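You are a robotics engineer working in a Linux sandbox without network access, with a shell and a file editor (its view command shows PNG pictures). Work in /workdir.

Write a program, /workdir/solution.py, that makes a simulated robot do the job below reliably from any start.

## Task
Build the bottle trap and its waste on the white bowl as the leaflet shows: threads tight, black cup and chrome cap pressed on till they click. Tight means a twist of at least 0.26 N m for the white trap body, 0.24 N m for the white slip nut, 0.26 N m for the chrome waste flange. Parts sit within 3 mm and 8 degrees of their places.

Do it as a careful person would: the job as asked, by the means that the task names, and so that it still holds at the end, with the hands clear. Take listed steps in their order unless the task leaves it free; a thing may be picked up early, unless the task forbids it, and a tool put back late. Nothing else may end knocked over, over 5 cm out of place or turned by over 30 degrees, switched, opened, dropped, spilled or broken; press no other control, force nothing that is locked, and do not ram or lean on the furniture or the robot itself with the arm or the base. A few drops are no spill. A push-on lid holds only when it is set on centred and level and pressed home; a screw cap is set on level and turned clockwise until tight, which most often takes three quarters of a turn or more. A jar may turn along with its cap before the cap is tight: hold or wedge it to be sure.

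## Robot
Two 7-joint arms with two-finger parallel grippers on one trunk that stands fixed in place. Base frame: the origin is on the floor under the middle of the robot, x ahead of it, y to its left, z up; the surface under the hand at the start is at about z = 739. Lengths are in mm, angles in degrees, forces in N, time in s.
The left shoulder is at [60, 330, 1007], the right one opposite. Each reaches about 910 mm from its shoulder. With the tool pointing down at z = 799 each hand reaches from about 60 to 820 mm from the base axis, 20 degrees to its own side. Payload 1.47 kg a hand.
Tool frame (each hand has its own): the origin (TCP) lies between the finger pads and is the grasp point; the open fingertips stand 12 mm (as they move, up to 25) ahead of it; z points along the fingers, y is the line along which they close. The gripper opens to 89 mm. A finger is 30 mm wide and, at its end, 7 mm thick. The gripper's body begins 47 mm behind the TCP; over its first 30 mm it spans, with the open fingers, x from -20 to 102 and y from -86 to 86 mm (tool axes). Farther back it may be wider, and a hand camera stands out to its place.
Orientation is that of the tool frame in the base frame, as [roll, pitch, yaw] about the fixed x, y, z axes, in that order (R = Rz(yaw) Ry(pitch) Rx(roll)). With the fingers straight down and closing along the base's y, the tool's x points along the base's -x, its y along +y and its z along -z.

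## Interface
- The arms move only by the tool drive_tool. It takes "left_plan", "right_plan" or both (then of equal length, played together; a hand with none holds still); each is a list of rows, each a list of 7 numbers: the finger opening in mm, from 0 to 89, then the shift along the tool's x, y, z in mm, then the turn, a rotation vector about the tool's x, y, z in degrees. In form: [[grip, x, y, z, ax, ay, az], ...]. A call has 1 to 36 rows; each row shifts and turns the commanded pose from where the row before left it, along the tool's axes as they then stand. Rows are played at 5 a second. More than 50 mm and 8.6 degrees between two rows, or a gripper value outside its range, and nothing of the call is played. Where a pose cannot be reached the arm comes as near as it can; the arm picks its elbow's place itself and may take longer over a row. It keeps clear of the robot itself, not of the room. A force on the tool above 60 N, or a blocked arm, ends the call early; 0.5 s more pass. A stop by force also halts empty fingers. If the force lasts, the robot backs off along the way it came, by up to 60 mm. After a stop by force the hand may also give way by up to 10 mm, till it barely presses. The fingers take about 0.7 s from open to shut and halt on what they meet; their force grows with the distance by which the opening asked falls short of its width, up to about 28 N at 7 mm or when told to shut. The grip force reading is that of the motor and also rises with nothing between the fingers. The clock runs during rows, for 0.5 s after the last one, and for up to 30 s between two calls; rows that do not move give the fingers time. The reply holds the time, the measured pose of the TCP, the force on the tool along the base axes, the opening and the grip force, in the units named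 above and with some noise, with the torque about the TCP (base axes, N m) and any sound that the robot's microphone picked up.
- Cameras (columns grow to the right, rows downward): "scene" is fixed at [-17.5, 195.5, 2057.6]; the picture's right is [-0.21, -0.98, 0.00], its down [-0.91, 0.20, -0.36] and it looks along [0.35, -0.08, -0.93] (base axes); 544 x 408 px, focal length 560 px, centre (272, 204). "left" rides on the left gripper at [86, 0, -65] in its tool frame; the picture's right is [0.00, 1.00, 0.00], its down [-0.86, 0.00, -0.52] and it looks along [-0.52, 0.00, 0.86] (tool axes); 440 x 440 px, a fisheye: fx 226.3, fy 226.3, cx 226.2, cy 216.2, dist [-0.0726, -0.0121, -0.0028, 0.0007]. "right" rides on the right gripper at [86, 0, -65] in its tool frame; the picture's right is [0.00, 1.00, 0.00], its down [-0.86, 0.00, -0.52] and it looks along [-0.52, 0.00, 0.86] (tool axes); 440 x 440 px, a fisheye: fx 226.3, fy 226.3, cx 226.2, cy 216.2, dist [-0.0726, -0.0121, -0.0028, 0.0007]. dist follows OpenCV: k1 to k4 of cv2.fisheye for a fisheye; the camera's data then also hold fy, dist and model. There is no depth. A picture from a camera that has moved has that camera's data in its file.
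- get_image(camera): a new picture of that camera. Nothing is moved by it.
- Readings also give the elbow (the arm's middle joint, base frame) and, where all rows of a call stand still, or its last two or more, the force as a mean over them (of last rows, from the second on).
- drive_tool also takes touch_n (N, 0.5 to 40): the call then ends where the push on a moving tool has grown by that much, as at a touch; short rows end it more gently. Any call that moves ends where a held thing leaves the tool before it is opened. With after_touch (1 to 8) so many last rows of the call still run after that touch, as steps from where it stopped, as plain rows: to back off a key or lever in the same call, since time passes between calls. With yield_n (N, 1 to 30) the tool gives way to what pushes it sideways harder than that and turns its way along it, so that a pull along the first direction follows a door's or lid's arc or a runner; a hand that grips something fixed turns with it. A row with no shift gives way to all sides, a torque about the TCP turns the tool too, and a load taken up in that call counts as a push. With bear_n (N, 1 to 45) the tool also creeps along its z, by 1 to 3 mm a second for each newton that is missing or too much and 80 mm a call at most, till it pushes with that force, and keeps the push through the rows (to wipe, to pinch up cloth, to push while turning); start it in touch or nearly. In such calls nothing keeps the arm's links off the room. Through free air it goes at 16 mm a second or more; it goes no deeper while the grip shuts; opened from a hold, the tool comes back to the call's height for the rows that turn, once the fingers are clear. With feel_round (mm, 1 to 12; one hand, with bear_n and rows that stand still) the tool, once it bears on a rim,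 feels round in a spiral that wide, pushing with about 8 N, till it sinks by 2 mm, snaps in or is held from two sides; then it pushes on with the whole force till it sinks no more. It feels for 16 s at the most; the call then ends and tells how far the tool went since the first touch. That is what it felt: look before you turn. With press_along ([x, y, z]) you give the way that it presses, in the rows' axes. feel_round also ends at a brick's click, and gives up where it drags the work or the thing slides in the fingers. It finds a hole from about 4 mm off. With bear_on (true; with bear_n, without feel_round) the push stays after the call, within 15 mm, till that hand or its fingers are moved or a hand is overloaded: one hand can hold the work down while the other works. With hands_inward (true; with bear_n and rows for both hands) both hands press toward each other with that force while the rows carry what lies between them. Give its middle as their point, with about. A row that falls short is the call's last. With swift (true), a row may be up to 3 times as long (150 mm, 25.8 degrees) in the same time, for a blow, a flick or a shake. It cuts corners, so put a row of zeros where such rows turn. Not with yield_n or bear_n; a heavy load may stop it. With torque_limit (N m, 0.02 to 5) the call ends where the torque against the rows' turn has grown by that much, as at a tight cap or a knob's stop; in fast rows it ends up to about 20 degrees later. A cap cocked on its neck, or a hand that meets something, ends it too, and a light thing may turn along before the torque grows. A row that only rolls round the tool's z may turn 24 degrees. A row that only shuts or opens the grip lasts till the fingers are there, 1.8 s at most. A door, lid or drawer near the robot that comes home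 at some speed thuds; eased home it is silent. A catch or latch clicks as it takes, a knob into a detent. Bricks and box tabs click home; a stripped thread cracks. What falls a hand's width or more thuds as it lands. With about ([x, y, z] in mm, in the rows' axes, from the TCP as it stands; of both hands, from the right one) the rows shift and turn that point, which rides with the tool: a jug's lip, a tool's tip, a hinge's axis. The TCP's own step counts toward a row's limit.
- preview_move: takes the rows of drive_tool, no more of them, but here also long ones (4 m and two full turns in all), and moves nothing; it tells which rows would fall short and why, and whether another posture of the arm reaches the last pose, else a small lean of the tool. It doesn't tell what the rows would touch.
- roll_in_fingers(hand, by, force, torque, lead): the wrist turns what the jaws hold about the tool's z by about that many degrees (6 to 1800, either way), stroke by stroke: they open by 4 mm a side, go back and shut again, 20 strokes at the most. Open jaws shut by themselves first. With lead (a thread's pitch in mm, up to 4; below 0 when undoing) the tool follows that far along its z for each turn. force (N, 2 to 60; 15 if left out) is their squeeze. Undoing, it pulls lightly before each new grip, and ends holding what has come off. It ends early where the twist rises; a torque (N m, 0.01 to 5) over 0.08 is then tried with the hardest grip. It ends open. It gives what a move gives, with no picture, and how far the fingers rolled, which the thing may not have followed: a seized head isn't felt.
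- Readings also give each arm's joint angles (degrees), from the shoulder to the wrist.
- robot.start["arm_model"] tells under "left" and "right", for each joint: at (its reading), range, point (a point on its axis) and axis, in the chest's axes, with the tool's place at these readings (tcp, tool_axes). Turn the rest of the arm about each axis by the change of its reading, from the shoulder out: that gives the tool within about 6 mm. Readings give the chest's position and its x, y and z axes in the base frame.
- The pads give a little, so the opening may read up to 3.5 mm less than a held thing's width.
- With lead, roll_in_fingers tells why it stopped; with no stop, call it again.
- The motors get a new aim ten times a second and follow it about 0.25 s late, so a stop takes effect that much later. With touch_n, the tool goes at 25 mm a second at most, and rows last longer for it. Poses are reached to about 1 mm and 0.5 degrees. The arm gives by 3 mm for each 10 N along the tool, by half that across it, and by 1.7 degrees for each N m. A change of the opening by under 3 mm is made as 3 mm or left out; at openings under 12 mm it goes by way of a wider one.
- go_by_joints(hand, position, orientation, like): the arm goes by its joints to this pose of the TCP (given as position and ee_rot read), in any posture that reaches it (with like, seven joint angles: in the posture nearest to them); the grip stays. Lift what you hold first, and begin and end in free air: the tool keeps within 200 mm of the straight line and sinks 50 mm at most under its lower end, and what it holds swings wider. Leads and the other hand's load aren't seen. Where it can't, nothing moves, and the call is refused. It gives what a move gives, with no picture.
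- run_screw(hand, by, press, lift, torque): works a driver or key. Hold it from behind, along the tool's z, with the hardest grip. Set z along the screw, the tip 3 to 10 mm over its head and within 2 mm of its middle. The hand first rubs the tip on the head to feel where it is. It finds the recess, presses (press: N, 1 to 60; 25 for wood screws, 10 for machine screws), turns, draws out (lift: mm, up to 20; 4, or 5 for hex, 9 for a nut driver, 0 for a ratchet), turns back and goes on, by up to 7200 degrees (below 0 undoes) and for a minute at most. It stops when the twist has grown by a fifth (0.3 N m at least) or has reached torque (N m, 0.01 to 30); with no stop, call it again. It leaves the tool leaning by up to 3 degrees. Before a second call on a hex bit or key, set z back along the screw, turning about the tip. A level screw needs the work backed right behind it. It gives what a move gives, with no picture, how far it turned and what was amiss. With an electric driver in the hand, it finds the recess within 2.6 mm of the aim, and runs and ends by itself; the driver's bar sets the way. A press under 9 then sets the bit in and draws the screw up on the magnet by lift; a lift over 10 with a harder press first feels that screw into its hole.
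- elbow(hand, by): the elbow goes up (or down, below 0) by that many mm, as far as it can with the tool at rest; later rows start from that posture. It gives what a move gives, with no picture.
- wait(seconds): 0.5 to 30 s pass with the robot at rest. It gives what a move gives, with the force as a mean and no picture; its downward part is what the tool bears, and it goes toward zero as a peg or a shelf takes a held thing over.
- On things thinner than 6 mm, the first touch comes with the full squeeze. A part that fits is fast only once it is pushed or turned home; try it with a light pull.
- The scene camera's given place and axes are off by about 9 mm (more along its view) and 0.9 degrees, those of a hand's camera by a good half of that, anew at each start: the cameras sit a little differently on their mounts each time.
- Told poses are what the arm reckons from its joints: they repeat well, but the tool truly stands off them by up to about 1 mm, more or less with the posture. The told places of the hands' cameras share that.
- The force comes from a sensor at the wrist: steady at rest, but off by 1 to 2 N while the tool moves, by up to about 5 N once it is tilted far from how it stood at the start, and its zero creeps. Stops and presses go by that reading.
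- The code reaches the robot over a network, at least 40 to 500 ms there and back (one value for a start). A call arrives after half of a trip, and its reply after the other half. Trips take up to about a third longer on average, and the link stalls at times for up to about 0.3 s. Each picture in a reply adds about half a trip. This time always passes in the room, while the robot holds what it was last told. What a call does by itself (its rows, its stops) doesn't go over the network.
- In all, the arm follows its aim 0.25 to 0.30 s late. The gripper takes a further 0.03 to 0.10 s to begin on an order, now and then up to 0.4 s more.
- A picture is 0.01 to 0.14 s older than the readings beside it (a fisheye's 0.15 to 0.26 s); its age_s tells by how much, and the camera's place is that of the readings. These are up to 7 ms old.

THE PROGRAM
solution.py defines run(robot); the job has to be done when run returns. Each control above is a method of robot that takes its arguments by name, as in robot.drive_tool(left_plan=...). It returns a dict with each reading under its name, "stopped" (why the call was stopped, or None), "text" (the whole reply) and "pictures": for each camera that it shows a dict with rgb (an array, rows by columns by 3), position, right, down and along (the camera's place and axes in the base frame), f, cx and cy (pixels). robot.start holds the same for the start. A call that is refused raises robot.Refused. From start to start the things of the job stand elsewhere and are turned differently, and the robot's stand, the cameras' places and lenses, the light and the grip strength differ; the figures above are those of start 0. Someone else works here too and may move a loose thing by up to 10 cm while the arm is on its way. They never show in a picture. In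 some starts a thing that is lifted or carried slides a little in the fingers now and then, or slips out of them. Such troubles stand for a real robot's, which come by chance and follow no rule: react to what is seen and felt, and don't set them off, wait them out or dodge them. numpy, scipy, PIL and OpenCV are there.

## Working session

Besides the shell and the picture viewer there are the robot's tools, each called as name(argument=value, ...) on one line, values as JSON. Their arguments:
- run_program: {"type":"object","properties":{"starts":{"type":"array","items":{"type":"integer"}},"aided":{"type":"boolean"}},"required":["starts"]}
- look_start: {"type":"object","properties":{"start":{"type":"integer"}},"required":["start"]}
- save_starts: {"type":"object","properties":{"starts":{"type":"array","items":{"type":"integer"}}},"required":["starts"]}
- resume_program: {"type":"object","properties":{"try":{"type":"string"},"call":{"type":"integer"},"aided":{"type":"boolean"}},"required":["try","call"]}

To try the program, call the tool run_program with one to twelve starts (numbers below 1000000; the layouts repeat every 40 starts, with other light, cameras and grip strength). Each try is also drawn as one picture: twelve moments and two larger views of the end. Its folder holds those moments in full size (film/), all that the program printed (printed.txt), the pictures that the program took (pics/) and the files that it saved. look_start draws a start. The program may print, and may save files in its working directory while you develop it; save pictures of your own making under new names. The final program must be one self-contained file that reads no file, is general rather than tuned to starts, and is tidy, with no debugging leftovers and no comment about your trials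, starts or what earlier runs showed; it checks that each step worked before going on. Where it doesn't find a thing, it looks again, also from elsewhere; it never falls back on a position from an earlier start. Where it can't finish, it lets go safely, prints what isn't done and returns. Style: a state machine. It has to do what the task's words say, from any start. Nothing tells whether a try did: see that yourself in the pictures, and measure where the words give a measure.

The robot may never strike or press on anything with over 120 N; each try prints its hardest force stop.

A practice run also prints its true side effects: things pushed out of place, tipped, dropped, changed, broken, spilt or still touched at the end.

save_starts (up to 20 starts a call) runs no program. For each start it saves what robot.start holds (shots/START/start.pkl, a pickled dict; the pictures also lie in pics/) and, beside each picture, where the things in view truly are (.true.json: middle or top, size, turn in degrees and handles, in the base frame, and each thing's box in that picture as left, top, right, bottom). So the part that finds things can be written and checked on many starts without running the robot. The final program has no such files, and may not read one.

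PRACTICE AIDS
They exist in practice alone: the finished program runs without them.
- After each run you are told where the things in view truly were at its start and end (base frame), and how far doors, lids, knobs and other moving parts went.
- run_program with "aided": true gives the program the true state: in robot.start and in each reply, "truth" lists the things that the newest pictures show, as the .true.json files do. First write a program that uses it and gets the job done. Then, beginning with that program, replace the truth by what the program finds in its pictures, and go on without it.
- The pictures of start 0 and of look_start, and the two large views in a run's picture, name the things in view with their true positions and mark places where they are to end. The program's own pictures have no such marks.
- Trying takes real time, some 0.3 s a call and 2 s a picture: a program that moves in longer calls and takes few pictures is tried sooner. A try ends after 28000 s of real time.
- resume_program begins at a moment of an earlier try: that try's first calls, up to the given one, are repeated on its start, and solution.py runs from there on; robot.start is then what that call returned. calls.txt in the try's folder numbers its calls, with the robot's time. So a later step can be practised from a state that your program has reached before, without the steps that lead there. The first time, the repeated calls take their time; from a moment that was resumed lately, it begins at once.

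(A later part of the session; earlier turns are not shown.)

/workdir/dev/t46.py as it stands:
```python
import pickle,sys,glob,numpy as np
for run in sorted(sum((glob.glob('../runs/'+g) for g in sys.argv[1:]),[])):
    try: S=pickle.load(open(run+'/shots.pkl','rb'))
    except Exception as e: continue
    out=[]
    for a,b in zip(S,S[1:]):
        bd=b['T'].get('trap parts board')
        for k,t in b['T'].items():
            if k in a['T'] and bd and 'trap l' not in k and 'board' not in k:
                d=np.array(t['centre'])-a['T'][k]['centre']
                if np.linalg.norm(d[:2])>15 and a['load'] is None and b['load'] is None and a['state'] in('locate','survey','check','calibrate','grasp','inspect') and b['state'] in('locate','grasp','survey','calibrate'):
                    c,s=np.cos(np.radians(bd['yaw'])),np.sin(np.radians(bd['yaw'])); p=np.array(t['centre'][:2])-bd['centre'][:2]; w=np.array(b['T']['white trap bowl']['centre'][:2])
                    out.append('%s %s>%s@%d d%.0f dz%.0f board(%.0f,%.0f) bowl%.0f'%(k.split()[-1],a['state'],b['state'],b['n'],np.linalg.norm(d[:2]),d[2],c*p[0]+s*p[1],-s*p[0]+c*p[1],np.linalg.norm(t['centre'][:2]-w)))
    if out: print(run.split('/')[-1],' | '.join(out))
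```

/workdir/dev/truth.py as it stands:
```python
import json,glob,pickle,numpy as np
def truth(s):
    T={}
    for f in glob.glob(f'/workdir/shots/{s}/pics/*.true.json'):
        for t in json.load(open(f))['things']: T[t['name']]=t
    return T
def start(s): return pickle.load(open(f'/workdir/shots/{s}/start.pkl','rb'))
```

View /workdir/dev/v.png

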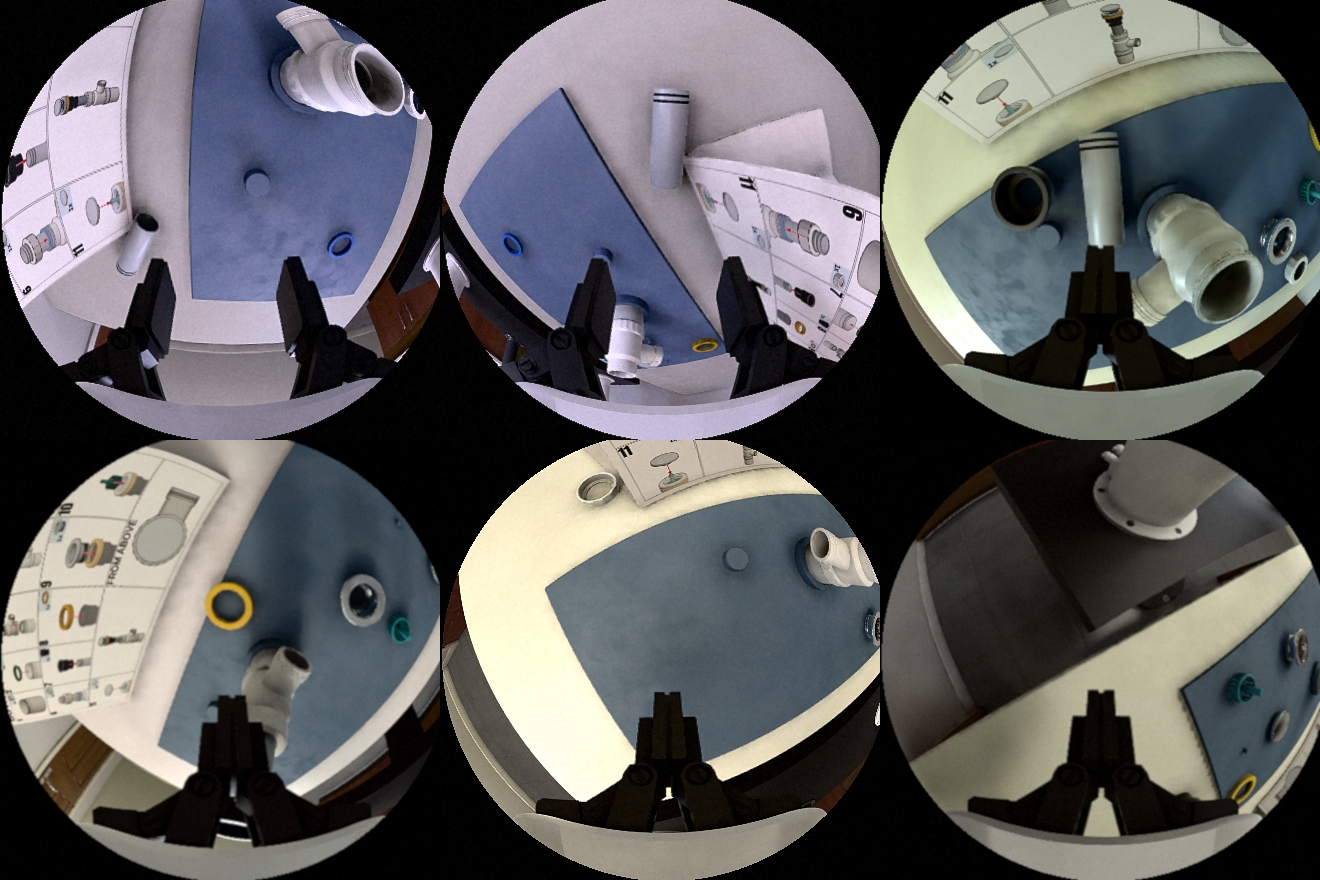

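```bash
cd /workdir/dev; cat mock.py; cat lib.py | head -20; python3 t46.py '04[048]*' '03[89]*' | cut -c1-150 | head -30
```

```text
import lib
from lib import *
from truth import truth,start
import traceback
def true_pose(p,t,bench):
    c=np.array(t['centre']); sh=p.shape
    if 'body' in p.name:
        Rs=[turn(Z*t['yaw'])@turn(Y*10)@turn(X*t['tilt']*s) for s in (1,-1)]; R=Rs[(int(c[0])+int(os.environ.get("FLIP",0)))%2]
        W=pose(c-R@[14,0,42],R)
    elif t['tilt']<3: return pose([c[0],c[1],t['foot_top_z'][0]])
    else:
        Ws=[pose(c-(R:=turn(Z*y)@turn(X*t['tilt']))@sh.middle,R) for y in range(0,360,10)]
        W=max(Ws,key=lambda W:(lambda s:(s[:,2]-bench.floor(s)).min())(apply(W,sh.skin)))
    s=apply(W,sh.skin); return shifted(W,-Z*min(0,(s[:,2]-bench.floor(s)).min()))
class Mock:
    class Refused(Exception): pass
    def __init__(s,n):
        s.n=n; s.start=start(n); s.r=dict(s.start); s.t=0; s.calls=0; s.pics=0; T=truth(n); s.T=T
        s.foot=np.array(T['white trap bowl']['centre'])-Z*28; b=T['trap parts board']
        s.board=pose([*b['centre'][:2],s.foot[2]],turn(Z*b['yaw'])); s.w=Bench(); s.w.board=s.board; s.w.half_size=np.array([319,149.]); s.w.level=s.foot[2]
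        s.P={p.name:true_pose(p,T[p.name],s.w) for p in s.w.kit}
        l=T.get('trap leaflet') or dict(centre=apply(s.board,[0,300,0]),yaw=b['yaw'])
        g=np.mgrid[-222:223:12,0:340:12,0:1].reshape(3,-1).T
        s.leaf=apply(pose([*l['centre'][:2],s.foot[2]-9],turn(Z*l['yaw']))@pose([0,-96,0],turn(X*54)),g)
    def bind(s,B):
        s.B=B; s.aim={a.name:a.told_tool for a in B.pilot.arms}; s.A={a.name:a for a in B.pilot.arms}
    def put(s,h,P,q,stop=None,F=0,tq=0):
        s.r=dict(s.r); s.calls+=1; s.t+=.7
        s.r.update({h+'_position':P[:3,3].tolist(),h+'_ee_rot':Rotation.from_matrix(P[:3,:3]).as_euler('xyz',degrees=True).tolist(),h+'_joint angles':q.tolist(),'stopped':stop,'text':'heard: snap' if F>25 else '',h+'_contact_force':[0,0,F],h+'_wrist_torque':[0,0,tq]}); return s.r
    def wait(s,seconds): s.t+=.7; s.calls+=1; return dict(s.r,stopped=None)
    def get_image(s,camera):
        s.pics+=1; s.calls+=1; P=s.A[camera].told_tool; p=dict(s.start['pictures'][camera]); R=P[:3,:3]
        p.update(position=apply(P,CAMERA),right=R@Y,down=R@[-.857,0,-.515],along=R@[-.515,0,.857]); return dict(text='',pictures={camera:p})
    def go_by_joints(s,hand,position,orientation,like):
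        P=pose(position,Rotation.from_euler('xyz',orientation,degrees=True).as_matrix()); s.aim[hand]=P; s.t+=1+np.abs(like-s.A[hand].joints).max()/60; return s.put(hand,P,np.array(like))
    def depth(s,a,P):
        B=s.B; p=B.part; st=B.state
        if a is not B.arm: return 16-norm((apply(P,[-14,0,fingertip(43)-1])-s.foot)[:2]) if st=='screw' and p is B.body else -9
        if st=='set_on' and a.load: return s.foot[2]+p.rest-(P@a.load.in_tool)[2,3] if norm((P@a.load.in_tool)[:2,3]-s.foot[:2])<5 else -9
        if st in('set_down','finish') and a.load: return s.foot[2]-apply(P@a.load.in_tool,p.shape.skin)[:,2].min()
        if st in('press','calibrate'):
            p=B.bowl if st=='calibrate' else p
            if isinstance(p.press,PalmHold): return s.foot[2]+p.home+p.shape.height-apply(P,[-18,0,-47])[2]
            return s.foot[2]+p.home+p.shape.height-(apply(P,[-12,0,fingertip(a.gap)-3])[2]-3)
        return -9
    def drive_tool(s,left_plan=None,right_plan=None,touch_n=None,torque_limit=None,**kw):
        h='left' if left_plan else 'right'; a=s.A[h]; q=a.joints; stop=None; tq=0; ang=0
        assert len(left_plan or right_plan)<=36
        for row in left_plan or right_plan:
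            assert norm(np.array(row[1:4]))<=50 and (norm(np.array(row[4:]))<=8.6 or (row[1:6]==[0]*5 and abs(row[6])<=24)),row
            old=s.aim[h]; s.aim[h]=P=old@pose(row[1:4],turn(row[4:])); s.t+=max(.2,norm(np.array(row[1:4]))/25*bool(touch_n)); g=row[0]
            k=a.kinematics; st=k.strain; k.strain=lambda j:0; q2=k.solve(P,q); del k.strain
            if q2 is None: print('  UNREACH',s.B.state,h,P[:3,3]); q2=q
            if np.any(q2<k.low) or np.any(q2>k.high): print('  LIMIT',s.B.state,q2)
            if a.load and s.B.state in('grasp','set_down'):
                o=s.B.bench.placed([]); pts=apply(P@a.load.in_tool,a.load.part.shape.skin); d=cKDTree(np.vstack([x.skin for x in o])).query(pts)[0].min()
                if d<3.5: print('  HIT',s.n,s.B.state,a.load.part.name,'%.1f'%d)
            q=q2; ang+=wrap(heading(old[:3,1])-heading(P[:3,1]))
            if s.B.state=='screw' and a is s.B.arm and g==0 and not s.pointing: tq=.03+max(0,s.B.part.turned+ang-1130)*.05
            if touch_n and s.depth(a,P)>0: stop='as was asked'; break
            if torque_limit and tq>torque_limit: stop='asked'; break
        d=max(0,s.depth(a,P)); P=shifted(P,Z*d*(1 if stop else .945))
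        if stop: s.aim[h]=P; d=0
        if g==0 and s.r[h+'_finger_gap']>0:
            g=s.width.get(h,0)
        s.r[h+'_finger_gap']=g
        return s.put(h,P,q,stop,d*2.2,tq)
def main(n,verbose=False):
    M=Mock(n); M.pointing=False; L=vars(lib)
    L['find_bowl']=lambda *a:M.foot.copy(); L['guess_mount']=lambda *a:M.foot.copy(); L['fit_mount']=lambda *a:(.9,M.foot.copy())
    L['find_board']=lambda *a:M.board; L['find_leaflet']=lambda *a:M.leaf
    L['find_outlet']=lambda *a:(.9,heading(B.body.pose[:3,0])); L['find_parts']=lambda parts,*a:{p:M.P[p.name] if p.pose is None else p.pose for p in parts}
    L['refine']=L['rated_fit']=lambda p,v,g,*a,**k:(.9,g); L['fit_pose']=lambda p,v,g,*a,**k:(g,.9)
    B=Builder(M); M.bind(B); notes=[]; M.width={}; moved=[]; rng=np.random.default_rng(n+int(os.environ.get("SEED",0)))
    def has(a,hold):
        if a.grip==0: M.width[a.name]=M.r[a.name+'_finger_gap']=a.link.readings[a.name+'_finger_gap']=hold.width
        return True
    Arm.has=has
    def route(room,starts,ends):
        starts,ends=list(starts),list(ends)
        try: return Pilot._route(room,starts,ends)
        except Setback:
            if verbose:
                a=room.arm; print('ROUTE',B.state,'from',a.tool[:3,3],a.joints,'clear',room.clearance(a.tool,a.joints),'foot',M.foot)
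                for n,l in (('start',starts),('end',ends)):
                    for d,P,q in l[:8]: print('   ',n,d,P[:3,3],q)
            raise
    B.pilot._route=route
    ch=B.pilot.best
    def best(room,*a,**k):
        c,r=ch(room,*a,**k)
        if sys._getframe(1).f_code.co_name in('screw_body','plan_wedge'): notes.append('-' if r is None else 'W%.0f/%.1f/d%.0f'%(angle_between(r[:3,2],-Z),c,room.arm.side*wrap(heading(room.arm.outward(M.foot))-heading(r[:3,2]))))
        return c,r
    B.pilot.best=best
    pp=B.plan_press
    def plan_press(p,*a):
        arm,tool=pp(p,*a); le=angle_between(tool[:3,2],-Z)
        if le>1: notes.append('P%s/%s%.0f'%(p.name.split()[-1],arm.name[0],le))
        return arm,tool
    B.plan_press=plan_press
    for st in State:
        def w(name=st.name.lower(),f=getattr(B,st.name.lower())):
            if name=='choose' and len(B.bench.stack)>=int(os.environ.get('STOP',99)): B.bench.stack=B.bench.kit; return None
            B.state=name; t0=time.process_time(); c0=M.calls; s0=M.t
            if not B.arm.load: M.width={}
            if name=='locate' and 'MOVE' in os.environ and B.part not in moved and B.part is B.bench.loose[0]:
                p=B.part; moved.append(p); tree=cKDTree(np.vstack([B.bench.peg,B.bench.leaflet,apply(B.bowl.pose,HOLDER.skin),*(x.skin for x in B.bench.placed([p]))]))
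                for _ in range(300):
                    if os.environ['MOVE']=='near':
                        a=heading(B.body.pose[:3,0])+rng.normal()*35 if B.body in B.bench.stack else rng.uniform(0,360)
                        sh=(M.foot+(35+p.shape.radius+rng.uniform(0,25))*turn(Z*a)[:,0]-p.middle)*[1,1,0]
                    else: sh=rng.uniform(40,100)*turn(Z*rng.uniform(0,360))[:,0]
                    sk=p.skin+sh; fl=B.bench.floor(sk); sh[2]=-(sk[:,2]-fl).min()
                    if tree.query(p.skin+sh)[0].min()>5 and np.ptp(fl)==0 and tilt_of(p.pose)%90<25: p.pose=shifted(p.pose,sh); break
                if (w:=norm(B.way_aside()))>0: notes.append('A%.0f'%w)
            try: r=f()
            except Setback as e:
                if verbose: traceback.print_exc(limit=-5)
                notes.append(f'!{name}({B.part and B.part.name.split()[-1]}): {e}'); raise
            finally:
                if verbose: print(name,B.part and B.part.name,B.arm.name,'cpu %.1f calls %d t %.0f'%(time.process_time()-t0,M.calls-c0,M.t-s0))
            if name=='grasp': l=B.arm.load; notes.append('%s:%s%d%s'%(B.part.name.split()[-1],B.arm.name[0],angle_between(l.grasp[:3,2],-Z)*np.sign(l.grasp[2,0])+.01,'*' if r is State.SET_DOWN else ''))
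            return r
        setattr(B,st.name.lower(),w)
    t0=time.process_time(); L['print']=lambda *a:None
    B.run()
    seen=[]; [seen.append(x) for x in notes if x not in seen]
    print(n,'OK' if not B.bench.loose else 'FAIL','cpu %.0f t %.0f calls %d pics %d'%(time.process_time()-t0,M.t,M.calls,M.pics),' '.join(seen),flush=True)
    return B,M
if __name__=='__main__':
    v='-v' in sys.argv
    for n in sys.argv[1:]:
        if n!='-v': main(int(n),v)
# loads the sources into one namespace
import glob,sys,pickle,time,os
_src=''.join(open(f).read() for f in sorted(glob.glob('/workdir/src/*.py')))
open('/tmp/all_src.py','w').write(_src)
exec(compile(_src,'/tmp/all_src.py','exec'))
np.set_printoptions(precision=2,suppress=True,linewidth=170)
cv2.setNumThreads(1)
def overlay(view,items,scale=4,half=60,hiders=()):
    c=view.project(apply(items[0][1],items[0][0].middle)); x0,y0=int(c[0])-half,int(c[1])-half
    M=np.array([[1/scale,0,x0],[0,1/scale,y0]])
    im=cv2.warpAffine(view.rgb,M,(2*half*scale,2*half*scale),flags=cv2.WARP_INVERSE_MAP|cv2.INTER_CUBIC)
    im=(255*(im.clip(0,255)/255)**.75).astype(np.uint8)
    for sh,P in items:
        m=EdgeMatch(view,sh,inverse(view.camera)@P,2,hiders)
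        if not m.count: continue
        for p,o in zip(m.pixels,m.outline):
            cv2.circle(im,(int(round((p[0]-x0)*scale)),int(round((p[1]-y0)*scale))),1,(255,0,0) if o else (0,255,255),-1)
    return im
def save(ims,cols,f='/workdir/dev/v.png'):
    ims=list(ims)
038_start1002 cup locate>grasp@546 d66 dz0 board(356,-29) bowl363
038_start1003 seal inspect>survey@181 d193 dz61 board(-94,-125) bowl7 | bowl inspect>survey@181 d186 dz61 board(-90,-120) bowl0 | seal survey>survey@1
038_start1006 seal survey>locate@118 d31 dz-7 board(-40,-184) bowl233
038_start1009 flange grasp>locate@602 d64 dz0 board(259,-36) bowl272
039_start1017 cup locate>grasp@543 d50 dz0 board(64,36) bowl66 | seal grasp>locate@668 d122 dz-30 board(102,126) bowl27 | pipe grasp>locate@668 d148 d
039_start1018 seal locate>grasp@126 d31 dz-6 board(-140,-189) bowl273
039_start1024 gasket locate>grasp@571 d75 dz0 board(239,65) bowl241
039_start1031 seal locate>grasp@124 d18 dz0 board(-74,110) bowl98
039_start1032 seal locate>grasp@125 d79 dz0 board(69,-93) bowl154
040_start1012 washer locate>grasp@366 d73 dz0 board(-204,-12) bowl213
044_start1020 gasket locate>grasp@529 d52 dz0 board(219,99) bowl226
044_start1023 washer locate>grasp@343 d99 dz0 board(-182,-103) bowl233
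044_start1029 seal inspect>survey@275 d108 dz80 board(-8,-65) bowl7 | bowl inspect>survey@275 d109 dz82 board(-15,-64) bowl0 | seal survey>survey@278 
044_start1075 seal inspect>survey@170 d187 dz61 board(-95,-127) bowl10 | bowl inspect>survey@170 d186 dz60 board(-90,-118) bowl0 | seal survey>survey@
```

```bash
cd /workdir; ls; wc -l src/*.py; cat dev/mk.sh; cat src/i_build.py
```

```text
dev
old
pics
runs
shots
solution.py
src
start0
   134 src/a_geom.py
    76 src/b_cam.py
   108 src/c_shape.py
   107 src/d_fit.py
   158 src/e_kit.py
   243 src/e_search.py
   278 src/f_arm.py
   306 src/g_plan.py
   117 src/h_wrench.py
   644 src/i_build.py
  2171 total
# mk.sh STOP_AT DEV_SETBACKS REAL_LIMIT  (no args: the clean program)
cd /workdir; cat src/*.py > solution.py
if [ -n "$1" ]; then cat dev/wrap.py >> solution.py; echo "STOP_AT,DEV_SETBACKS,REAL_LIMIT=$1,$2,$3" >> solution.py; fi
python3 -m py_compile solution.py && rm -rf __pycache__
# ------------------------------------------------------- the state machine

HOVER = 16.0
MOST_SETBACKS = 8
MOST_ATTEMPTS = 14
PECKS = [radius * turn(Z * 360 * number / count)[:, 0]
         for radius, count in ((0, 2), (0.9, 5), (1.8, 9), (2.8, 12)) for number in range(count)]


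class State(Enum):
    CALIBRATE = auto()
    SURVEY = auto()
    CHOOSE = auto()
    LOCATE = auto()
    GRASP = auto()
    SET_DOWN = auto()
    SET_ON = auto()
    PRESS = auto()
    SCREW = auto()
    AIM_OUTLET = auto()
    CHECK = auto()
    INSPECT = auto()
    RECOVER = auto()
    FINISH = auto()


class Destination(NamedTuple):
    state: State         # that takes a part there
    places: list         # the part's poses to choose from
    way_out: np.ndarray  # the shift by which the hand leaves


class Builder:
    """Each state has a method of its name, which returns the next state or raises a Setback."""

    def __init__(self, robot):
        self.link, self.bench = Link(robot), Bench()
        self.pilot = Pilot(self.link, self.bench)
        self.bowl, _, self.body, _, _, self.nut, self.cup, *_ = self.bench.kit
        self.arm, self.part, self.views, self.destination = self.pilot.arms[0], self.bench.loose[0], [], None
        self.setbacks, self.attempts, self.surveys, self.is_on_stack = 0, 0, 0, False

    def run(self):
        state = State.CALIBRATE
        while state is not None:
            try:
                state = getattr(self, state.name.lower())()
            except Setback as setback:
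                print(f"{state.name}: {setback}")
                self.setbacks += setback.weight
                self.pilot.variety = 0.5 * self.setbacks
                state = State.RECOVER if self.setbacks < MOST_SETBACKS else State.FINISH

    # Getting to know the work place

    def calibrate(self):
        """Finds the bowl, calibrates both arms on it, then finds the board and the leaflet."""
        self.bowl.pose, self.bench.level = None, TABLE + BOARD_THICKNESS
        for arm in self.pilot.arms:
            arm.calibration = Calibration()
            arm.swing_to(arm.home, arm.kinematics.solve(arm.home))
        views = [view for arm in self.pilot.arms for view in self.calibrate_arm(arm)]
        rotation = find_board(views, self.bench.level)[:3, :3]
        self.bench.board = pose(self.bowl.pose[:3, 3], rotation) @ pose(-BOWL_ON_BOARD)
        self.bench.leaflet = find_leaflet(views, self.bench.board)
        self.bench.peg = apply(self.bench.board, PEG)
        return State.SURVEY

    def calibrate_arm(self, arm):
        """Looks at the bowl from all sides and touches its rim; returns two views of the whole table."""
        known, overviews, views, feet = self.bowl.pose, [], [], []
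        for sideways in (300, 100, -100):
            place = [510 + 25 * (self.setbacks % 3), (sideways - 50 * (self.setbacks % 2)) * arm.side, TABLE + 310]
            tool = pose(place, turn(Z * 180) @ DOWN @ turn(Y * 31))
            arm.swing_to(tool, arm.kinematics.solve(tool))
            arm.set_grip(0)
            overviews.append(arm.look())
        arm.calibration.white = np.percentile(overviews[-1].rgb, 85, axis=(0, 1))
        foot = apply(find_board(overviews, self.bench.level), BOWL_ON_BOARD) if known is None else known[:3, 3]
        for distance in (130, 80, 80, 80, 80):
            self.bowl.pose, self.bench.level = pose(foot), foot[2]
            views.append(self.pilot.look_at(arm, foot + Z * self.bowl.shape.height, distance, views[-2:]))
            arm.calibration.mount = np.eye(4)
            feet.append(find_bowl(self.bowl, views[-1], foot))
            if feet[-1] is None:
                raise Setback("the bowl isn't to be seen")
            foot = guess_mount(views, feet)
        _, foot = fit_mount(self.bowl, views + overviews, foot, 9)
        self.bowl.pose, self.bench.level = pose(foot), foot[2]
        error = Z * self.press_home(self.bowl, [arm], 22)
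        arm.calibration.mount = shifted(arm.calibration.mount, error @ views[0].told[:3, :3])
        score, foot = fit_mount(self.bowl, views + overviews, foot + error, 0)
        if score < 0.72 - 0.05 * self.setbacks or (known is not None and norm(foot - known[:3, 3]) > 8):
            raise Setback(f"the {arm.name} camera's views of the bowl don't agree")
        self.bowl.pose = pose(foot) if known is None else known
        self.bench.level = self.bowl.pose[2, 3]
        arm.calibration.offset = self.bowl.pose[:3, 3] - foot
        arm.settle()
        self.pilot.park(arm)
        return overviews[:2]

    def survey(self):
        """Looks over the board for all loose parts; when that is repeated, also farther round it."""
        length, width = BOARD_HALF
        places = [(0.2, -0.5), (0.2, 0.5), (0.62, 0.5), (0.62, -0.5), (1.05, -0.5), (1.05, 0.5)]
        if self.surveys:
            places += [(1.5, 0.7), (1.5, -0.7), (0.9, -1.2), (0.3, -1.2), (0.9, 1.3), (1.4, 1.6), (1.9, 0)]
        views = []
        for arm in (self.arm, self.arm.mate):
            eyes = [(-arm.side * x * length, y * width, 240 + 20 * (self.surveys % 3)) for x, y in places]
            views += self.pilot.look_down(arm, apply(self.bench.board, eyes))
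        reach = np.array([width + 110, length + 150]) + 250 * bool(self.surveys)
        taken = self.bench.sites([self.bowl])
        for part, where in find_parts(self.bench.loose, views, self.bench.board[:3, 3], reach, taken).items():
            part.pose = where
        self.surveys += 1
        missing = [part for part in self.bench.loose if part.pose is None]
        self.is_on_stack = self.part in missing
        if missing and (self.surveys == 1 or self.is_on_stack):
            raise Setback(f"the {missing[0].name} isn't to be seen")
        return State.CHOOSE

    def choose(self):
        """Takes the leaflet's next part, or first one that stands where the body's outlet will sweep."""
        if not self.bench.loose:
            return State.FINISH
        self.part, self.is_on_stack = self.bench.loose[0], False
        if self.part.pose is None:
            return State.SURVEY
        if self.part is self.body:
            self.part = next(filter(self.is_in_the_way, self.bench.loose[1:]), self.body)
        return State.LOCATE

    def is_in_the_way(self, part):
        if part.pose is None:
            return False
        skin = part.skin - self.bowl.pose[:3, 3]
        return np.any((skin[:, 2] > 52) & (norm(skin[:, :2]) < 68))

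    # Fetching a part

    def look_round(self, point, distance):
        views = [self.pilot.look_at(self.arm, point, distance)]
        return views + [self.pilot.look_at(self.arm, point, distance, views)]

    def locate(self):
        """Looks at the part from close by; if it has gone, searches round there."""
        part, level = self.part, self.bench.level
        plan = self.setbacks % 3 < 2 and self.plan_grasp()
        self.arm = plan[1] if plan else self.pilot.nearer(part.middle)
        self.views = self.look_round(part.middle, 65 + part.shape.extent)
        score, where = refine(part, self.views, part.pose, level)
        if score > CERTAIN and self.is_at(part, where, self.views[-1]):
            part.pose = where
            return State.GRASP
        taken = self.bench.sites(other for other in self.bench.kit if other is not part)
        for views in (self.views, self.views[-1:]):
            found = find_parts([part], views, np.array([*part.middle[:2], level]), (130, 130), taken)
            if found and self.is_at(part, found[part], self.views[-1]):
                moved = apart(found[part], part.pose)[0] > 25 or len(views) == 1
                part.pose = found[part]
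                if moved:
                    raise Setback(f"the {part.name} has moved")
                return State.GRASP
        part.pose = None
        raise Setback(f"the {part.name} has gone")

    def is_at(self, part, where, view):
        score, seen = rated_fit(part, [view], where, (1.5, 1.5, 0, 0, 0, 0), 3, self.hiders(part))
        return score > POSSIBLE and apart(seen, where)[0] < 3

    def destinations(self):
        """Where the part may go next, the best first."""
        part = self.part
        if part is self.bench.loose[0]:
            yield Destination(State.SET_ON, [self.bench.on_stack(part.rest, yaw) for yaw in AZIMUTHS],
                              Z * max(part.entry + HOVER - part.rest, 35))
        yield from self.resting_places(part.pose)

    def resting_places(self, origin):
        """Free places on the board for the part to stand at and, if it is lying, to lie at."""
        part = self.part
        spots = self.bench.free_spots(part, origin[:3, 3])
        lying = next(tilt for tilt in (*part.tilts, 90) if tilt > 40)
        for tilts in [[0], [lying, -lying]][:1 + (tilt_of(origin) > 40)]:
            attitudes = [part.shape.resting(tilt) for tilt in tilts]
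            yield Destination(State.SET_DOWN, [pose(spot, turn(Z * yaw)) @ attitude for spot in spots
                                               for yaw in AZIMUTHS[::2] for attitude in attitudes], Z * STAND_OFF)

    def way_up(self):
        if self.is_on_stack:
            return Z * max(STAND_OFF, self.bench.level + self.part.entry + HOVER - self.part.pose[2, 3])
        return STAND_OFF * (self.part.pose[:3, 2] if tilt_of(self.part.pose) < 30 else Z)

    def way_aside(self):
        return np.zeros(3) if self.is_on_stack else self.bench.way_aside(self.part)

    def plan_grasp(self):
        """A grasp that suits both where the part lies and where it goes: that destination, the arm and its load."""
        part, work = self.part, [self.part, *self.bench.stack]
        way_up, way_aside = self.way_up(), self.way_aside()
        for destination in self.destinations():
            state, places, way_out = destination
            least, plan = np.inf, None
            ways = [(hold, lean) for hold in part.holds for lean in hold.leans]
            for (rank, (hold, lean)), arm in itertools.product(enumerate(ways), self.pilot.arms):
                penalty = 0.3 * rank * part.pose[2, 2] ** 2 + 0.4 * (arm is not self.arm)
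                tools = [tool for tool in (part.pose @ hold.tool(azimuth, lean) for azimuth in AZIMUTHS)
                         if penalty < least and tool[2, 2] < -0.3 and abs(tool[2, 1]) < 0.45]
                gaps = hold.clear, hold.width
                room = Room(self.bench, arm, gaps, work if self.is_on_stack else [part])
                if way_aside.any():
                    tools = [tool for tool in tools if room.cost(shifted(tool, way_aside), way_up) < np.inf]
                cost, tool = self.pilot.best(room, tools, way_up)
                if penalty + cost < least:
                    room = Room(self.bench, arm, gaps, work if state is State.SET_ON else (), [part])
                    in_tool = inverse(tool) @ part.pose
                    grasp = hold.tool(90, lean) if part.shape.is_round else inverse(in_tool)
                    cost += penalty + self.pilot.best(room, places @ grasp, way_out)[0]
                    if cost < least:
                        least, plan = cost, (destination, arm, Load(part, hold, part.pose, grasp, in_tool))
            if plan:
                return plan
        return None

    def grasp(self):
        """Makes sure that the part is still there, takes it and lifts it."""
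        self.count_attempt()
        plan = self.plan_grasp()
        if plan is None:
            self.part.pose = None
            raise Setback(f"there is no way to take the {self.part.name}")
        self.destination, arm, load = plan
        self.arm, part, hold, way_up = arm, self.part, load.hold, self.way_up()
        self.pilot.approach(arm, part.pose @ inverse(load.in_tool), way_up, max(hold.clear, 40))
        view = arm.look()
        if not self.is_on_stack:
            if not self.is_at(part, part.pose, view):
                raise Setback(f"the {part.name} has moved")
            where = refine(part, [*self.views, view], part.pose, self.bench.level)[1]
            part.pose = pose(where[:3, 3], swing(part.pose[:3, 2], where[:3, 2]) @ part.pose[:3, :3])
        arm.set_grip(hold.clear)
        arm.reach_in(part.pose @ inverse(load.in_tool))
        arm.set_grip(hold.grip)
        load.in_tool = inverse(arm.tool) @ part.pose
        load.in_tool[1, 3] -= apply(load.in_tool, Z * hold.height)[1]
        if not arm.has(hold):
            arm.set_grip(hold.clear)
            raise Setback(f"the fingers have missed the {part.name}")
        way_aside = self.way_aside()
        arm.load, part.pose, self.is_on_stack, self.link.clicks = load, None, False, 0
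        if way_aside.any():
            arm.move(shifted(arm.aim, Z * 5), 3)
            arm.move(shifted(arm.aim, way_aside), 8)
        arm.back_out()
        self.see_load(arm.look())
        return self.destination.state

    def see_load(self, view):
        """Measures how the part sits in the fingers."""
        arm, part, load = self.arm, self.part, self.arm.load
        if not arm.has(load.hold):
            arm.load = None
            raise Setback(f"the {part.name} has slipped out")
        guess, closing = arm.tool @ load.in_tool, arm.tool[:3, 1]
        across = unit(np.cross(closing, Z))
        axes = np.column_stack([across, closing, np.cross(across, closing)])
        score, where = rated_fit(part, [view], guess, (1, 0.3, 0.4, 0.3, 1.5, 0.3), 4, axes=axes)
        for reach in (7, 14):
            slid_score, slid = rated_fit(part, [view], guess, (6, 0.5, 6, 1, 10, 1), reach, axes=axes)
            if slid_score > score + (0.04 if apart(slid, where)[0] > 3 else 0.08):
                score, where = slid_score, slid
        if score < LIKELY - 0.03 * self.setbacks:
            load.slack = part.shape.extent
            raise Setback(f"the {part.name} isn't seen in the fingers")
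        load.in_tool = inverse(arm.tool) @ where

    def carry(self, destinations, lift):
        """Takes the load to above the first destination that it can reach; returns the tool's pose down there."""
        arm, load = self.arm, self.arm.load
        for state, places, way_out in destinations:
            room = Room(self.bench, arm, (load.hold.clear, load.hold.width), self.bench.stack * (state is State.SET_ON))
            cost, tool = self.pilot.best(room, places @ load.grasp, way_out)
            if cost < np.inf:
                self.pilot.approach(arm, tool, Z * lift)
< truncated lines 310-368 >
...lf.part
        centre, lowest, misses = arm.aim, np.inf, 0
        floor = self.bench.level + arm.aim[2, 3] - (arm.aim @ arm.load.in_tool)[2, 3]
        while misses < len(PECKS):
            x, y, _ = centre[:3, 3] + PECKS[misses]
            if misses > 1:
                arm.play([shifted(arm.aim, Z * 2), pose([x, y, arm.aim[2, 3] + 2], centre[:3, :3])])
            arm.feel(pose([x, y, floor + part.rest - 3], centre[:3, :3]), force=7 if misses else 4)
            height = arm.tool[2, 3] - floor
            if height < part.rest + (1.3 if misses < 6 else 3.0):
                return
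            if height < lowest - 2.5:
                centre, lowest, misses = pose([x, y, 0], centre[:3, :3]), height, 0
            misses += 1
        raise Setback(f"the {part.name} doesn't go on")

    def push_on(self):
        """Pushes the load down with the fingers that carry it, harder and harder till it is home."""
        arm, part, load = self.arm, self.part, self.arm.load
        arm.set_grip(load.hold.grip - load.hold.ease)
        tool, is_home = arm.aim, False
        for force in np.arange(14, part.push + 1, 8):
            arm.bear(force, tool)
            was_home, is_home = is_home, (arm.tool @ load.in_tool)[2, 3] < self.bench.level + part.home + 1.2
            if was_home and is_home:
                break
        arm.bear(0, tool)

    def hiders(self, part):
        return [(other.shape, other.pose) for other in self.bench.stack if other is not part]

    def press(self):
        """Presses the part home."""
        part = self.part
        excess = self.press_home(part, self.pilot.arms, 5)
        if part.clicks and not self.link.clicks:
            raise Setback(f"the {part.name} hasn't clicked")
        if not -2.5 < excess < 2.0:
            raise Setback(f"the {part.name} stands {excess:.1f} mm off its place")
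        return State.CHECK

    def press_home(self, part, arms, beyond):
        """Presses on a part, harder and harder till it is home; returns how far above that it stands."""
        hold, way_out = part.press, self.bench.way_over(part, part.press)
        arm, tool = self.plan_press(part, arms, way_out)
        self.arm = arm
        self.pilot.approach(arm, tool, way_out, hold.grip)
        arm.settle()
        arm.move(pose([*tool[:2, 3], arm.aim[2, 3] - 5], tool[:3, :3]))
        excess = np.inf
        for force in part.forces:
            was_home, excess = excess < 1.2, self.press_with(force, hold, tool, beyond)
            if excess < -beyond or (self.link.clicks if part.clicks else was_home and excess < 1.2):
                break
        arm.bear(0, tool)
        arm.set_grip(arm.gap + 12 if arm.gap > hold.grip + 3 else hold.clear)
        arm.back_out()
        if excess < -beyond:
            raise Setback(f"the hand has passed by the {part.name}")
        return excess

    def plan_press(self, part, arms, way_out):
        """The arm and the pose to press with. The fingers close across the way that a loaded arm drifts."""
        hold, plans = part.press, []
        for arm, (rank, lean) in itertools.product(arms, enumerate(hold.leans)):
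            penalty = rank + (arm is not self.arm)
            if penalty < min(plans, key=first, default=[np.inf])[0]:
                tools = [self.bench.on_stack(part.home) @ hold.tool(azimuth, lean) for azimuth in AZIMUTHS]
                tools = [tool for tool in tools if abs(tool[:3, 1] @ arm.outward(tool[:3, 3])) < 0.3]
                room = Room(self.bench, arm, [hold.grip], self.bench.stack, [part])
                cost, tool = self.pilot.best(room, tools, way_out)
                plans.append((cost + penalty, arm, tool))
        cost, arm, tool = min(plans, key=first)
        if cost == np.inf:
            raise Setback(f"there is no way to press on the {part.name}")
        return arm, tool

    def press_with(self, force, hold, tool, beyond):
        """Follows a part down with some force, as long as it gives way; returns how far above a pose that ends."""
        arm, excess = self.arm, np.inf
        for _ in range(8):
            if arm.read("contact_force")[2] < 4 and not arm.feel(shifted(tool, -Z * beyond)):
                return -np.inf
            before = arm.tool[2, 3]
            met = arm.bear(force, tool)
            excess = arm.tool[2, 3] + hold.give * met - tool[2, 3]
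            if excess < -beyond or (met > 0.6 * force and (excess < 1.2 or before - arm.tool[2, 3] < 2)):
                break
        return excess

    def screw(self):
        """Screws the part tight."""
        wrench = Wrench(self.pilot, self.part)
        self.arm = wrench.arm
        try:
            is_tight = self.screw_body(wrench) if self.part is self.body else self.screw_held(wrench)
        finally:
            wrench.release()
        if not is_tight:
            raise Setback(f"the {self.part.name} doesn't get tight")
        return State.CHECK

    def screw_body(self, wrench):
        """The bowl is pressed to the board, and at last wedged. The barrel, by the outlet, takes the final twist."""
        helper = wrench.arm.mate
        wedge = self.plan_wedge(wrench, helper)
        azimuth = wrench.middle + 12 + (0 if wedge is None else wrap(heading(-wedge[:3, 2]) - wrench.middle))
        wrench.descend()
        if not self.body.turned:
            wrench.turn(self.outlet_past(azimuth + 245 + THREAD_TURN) - 360, 26)
        wrench.run_on(22, 50)
        wrench.turn(max(self.outlet_past(azimuth + 188) - 10, 0))
        wrench.go_round(azimuth + wrap(self.outlet_past(azimuth + 198)))
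        if wedge is None or self.setbacks % 3 == 2:
            wrench.change_hold(BODY_COLLAR)
            return wrench.nip(54, 40)
        wrench.change_hold(BODY_BARREL)
        wrench.bear(0)
        outward = unit(-wedge[:3, 2] * [1, 1, 0])
        self.pilot.approach(helper, wedge, -STAND_OFF * wedge[:3, 2], WEDGE_GAP, alone=False)
        helper.reach_in(shifted(wedge, 7 * outward))
        try:
            if not helper.feel(shifted(wedge, -8 * outward)):
                raise Setback("the hand that wedges hasn't met the bowl")
            wrench.bear(12)
            helper.move(helper.loaded(helper.tool, 26, outward), 3)
            is_tight = wrench.nip(12, 32)
        finally:
            for place in (helper.tool, shifted(wedge, 7 * outward)):
                helper.move(place, 5)
                if helper.gap > WEDGE_GAP + 3:  # the fingers have slid round the bowl
                    helper.set_grip(WEDGE_GAP + 19)
            helper.back_out()
            helper.set_grip(WEDGE_GAP)
        self.pilot.park(helper)
        return is_tight

    def plan_wedge(self, wrench, helper):
        """The pose at which the other hand jams the bowl in its holder, if possible well off the turning arm."""
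        posture = wrench.arm.kinematics.solve(wrench.seat @ BODY_BARREL.tool(wrench.middle, wrench.lean))
        room = Room(self.bench, helper, [WEDGE_GAP], gone=[self.body, *self.bench.stack],
                    obstacles=wrench.arm.kinematics.hull(wrench.arm.joints if posture is None else posture))
        for angles in (np.arange(72, 145, 8), np.arange(32, 72, 8)):
            sides = wrench.middle + wrench.arm.side * angles
            wedges = [self.bench.on_stack(0) @ wedge_pose(side, lean) for side in sides for lean in (42, 38)
                      if wrench.low + 23 < side < wrench.high - 11]
            if (wedge := self.pilot.best(room, wedges, back=STAND_OFF)[1]) is not None:
                return wedge
        return None

    def screw_held(self, wrench):
        """The other hand holds against: the body's outlet for the nut, the cup for the flange."""
        helper = wrench.arm.mate
        if self.part is self.nut:
            hold, tools = OUTLET_HOLD, self.outlet_grasps(self.body.pose)
        else:
            hold, tools = CUP_HOLD, [self.cup.pose @ CUP_HOLD.tool(yaw, *CUP_HOLD.leans) for yaw in AZIMUTHS]
        room = Room(self.bench, helper, (hold.clear, hold.width), [self.part, *self.bench.stack])
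        tool = self.pilot.choose("hold against", room, self.off_the_turning_arm(tools), back=STAND_OFF)
        self.pilot.approach(helper, tool, -STAND_OFF * tool[:3, 2], hold.clear, alone=False)
        try:
            helper.reach_in(tool)
            helper.set_grip(0)
            if not helper.has(hold):
                raise Setback("the hand that holds against has no grip")
            wrench.descend()
            wrench.run_on(6, 90)
            is_tight = wrench.nip(4, 90)
            wrench.release()
        finally:
            helper.set_grip(hold.clear)
        self.pilot.park(helper)
        return is_tight

    def off_the_turning_arm(self, tools):
        """Those poses at which the hand that holds against comes from its own side of the stack."""
        arm = self.pilot.nearer(self.bowl.middle)
        ahead = heading(arm.outward(self.bowl.middle))
        return [tool for tool in tools if 85 < arm.side * (heading(tool[:3, 2]) - ahead) % 360 < 200]

    def outlet_grasps(self, body_pose):
        return self.off_the_turning_arm(body_pose @ OUTLET.frame @ OUTLET_HOLD.tool(180, lean)
                                        for lean in OUTLET_HOLD.leans)

    def outlet_past(self, direction):
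        """How far the outlet has to turn clockwise to point in a direction."""
        return (heading(self.body.pose[:3, 0]) - direction) % 360

    def turn_due(self):
        """How far the outlet has to turn: to the hand that holds against the nut, and after that along the board."""
        if self.part is not self.body:
            angle = self.outlet_past(heading(self.bench.board[:3, 0]))
            return angle if abs(wrap(angle)) > 4 else 0
        helper = self.pilot.nearer(self.bowl.middle).mate
        room = Room(self.bench, helper, [OUTLET_HOLD.clear], gone=self.bench.kit[:self.bench.kit.index(self.cup)])
        tools = [tool for yaw in AZIMUTHS for tool in self.outlet_grasps(self.bench.on_stack(self.body.home, yaw))]
        least, tool = self.pilot.best(room, tools, back=STAND_OFF)
        if self.pilot.best(room, self.outlet_grasps(self.body.pose), back=STAND_OFF)[0] <= least + 1.5:
            return 0
        return self.outlet_past(heading(-tool[:3, 2]))

    def aim_outlet(self):
        """Turns the whole stack, always clockwise so that no thread comes loose."""
        self.count_attempt()
        angle, wrench = self.turn_due(), Wrench(self.pilot, self.part)
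        aimed = self.body.pose @ pose(rotation=turn(-Z * angle))
        try:
            wrench.descend()
            wrench.turn(angle)
        finally:
            wrench.release()
        self.body.pose = aimed
        return State.CHECK

    # Checking, and coping

    def find_on_stack(self, heights):
        """Looks for the part on the stack's axis, near some heights; returns how sure that is, and its pose."""
        part = self.part
        top = max(part.home + part.shape.height, self.bench.highest.home + self.bench.highest.shape.height)
        self.views = self.look_round(self.bench.on_stack(top)[:3, 3], 55)
        if self.body in (part, *self.bench.stack) and not self.see_outlet() and part.twist:
            return 0.0, part.pose
        yaw = heading(self.body.pose[:3, 0]) if part.twist else 0
        return max((rated_fit(part, self.views, self.bench.on_stack(height, yaw), (1.5, 1.5, 3, 2, 2, 0),
                              hiders=self.hiders(part)) for height in heights), key=first)

    def see_outlet(self):
        """Tells if the body's outlet is seen on the stack, and notes its direction."""
        barrel, seat = Shape(self.body.shape.lathes[0]), self.bench.on_stack(self.body.home)
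        if self.part is self.body:  # wedging the bowl can shift the board
            seen, score = fit_pose(barrel, self.views, seat, (3, 3, 2, 0, 0, 0), 9, self.hiders(self.body))
            if score > LIKELY:
                seat[:2, 3] = seen[:2, 3]
                for built in self.bench.stack:
                    built.pose[:2, 3] = seen[:2, 3]
        score, yaw = find_outlet(self.views, seat, [*self.hiders(self.body), (barrel, seat)])
        if score > LIKELY:
            self.body.pose = self.bench.on_stack(self.body.home, yaw)
        return score > LIKELY

    def check(self):
        """Sees that the part sits at its place, and notes where exactly that is."""
        part = self.part
        score, where = self.find_on_stack([part.home])
        excess = where[2, 3] - self.bench.level - part.home
        if score < LIKELY or not -4 < excess < 2 + 0.15 * self.setbacks or tilt_of(where) > 4 + 0.5 * self.setbacks:
            raise Setback(f"the {part.name} isn't seen at its place")
        part.pose = pose([*apply(where, 2 * part.shape.middle)[:2], self.bench.level + part.home], upright(where))
        if part.twist and self.turn_due():
            return State.AIM_OUTLET
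        self.bench.stack.append(part)
        self.setbacks, self.attempts, self.surveys, self.pilot.variety, self.is_on_stack = 0, 0, 0, 0.0, False
        return State.CHOOSE

    def count_attempt(self):
        """Keeps the states from going round in a circle."""
        self.attempts += 1
        if self.attempts > MOST_ATTEMPTS:
            raise Setback(f"there is no progress with the {self.part.name}")

    def inspect(self):
        """Finds out what has become of a part that was left on the stack."""
        part = self.part
        score, where = self.find_on_stack(np.arange(part.home, part.entry + 6, 6))
        if score < LIKELY + 0.02 * self.setbacks:
            part.pose = None
            return State.CHOOSE
        part.pose = where
        height = where[2, 3] - self.bench.level
        if part.settles and height < part.home + 1.5 and tilt_of(where) < 4:
            return State.CHECK
        is_seated = height < part.rest + 3 and tilt_of(where) < 8
        if not is_seated and not part.turned:
            return State.GRASP
        return State.PRESS if part.press else State.SCREW

    def recover(self):
        """Draws the hands back and picks the state to go on with."""
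        for arm in self.pilot.arms:
            arm.back_out()
        if self.bench.board is None:
            return State.CALIBRATE
        if self.arm.load:
            return State.SET_DOWN
        return State.INSPECT if self.is_on_stack else State.CHOOSE

    def finish(self):
        """Puts down what is still held, takes the hands away and tells how far the job got."""
        steps = [self.set_down] * bool(self.arm.load) + [partial(self.pilot.park, arm) for arm in self.pilot.arms]
        for step in steps:
            try:
                step()
            except Setback as setback:
                print(f"FINISH: {setback}")
        missing = ", ".join(part.name for part in self.bench.loose)
        print(f"Not done, not built in: {missing}." if missing else "The bottle trap is built.")


def run(robot):
    Builder(robot).run()
```

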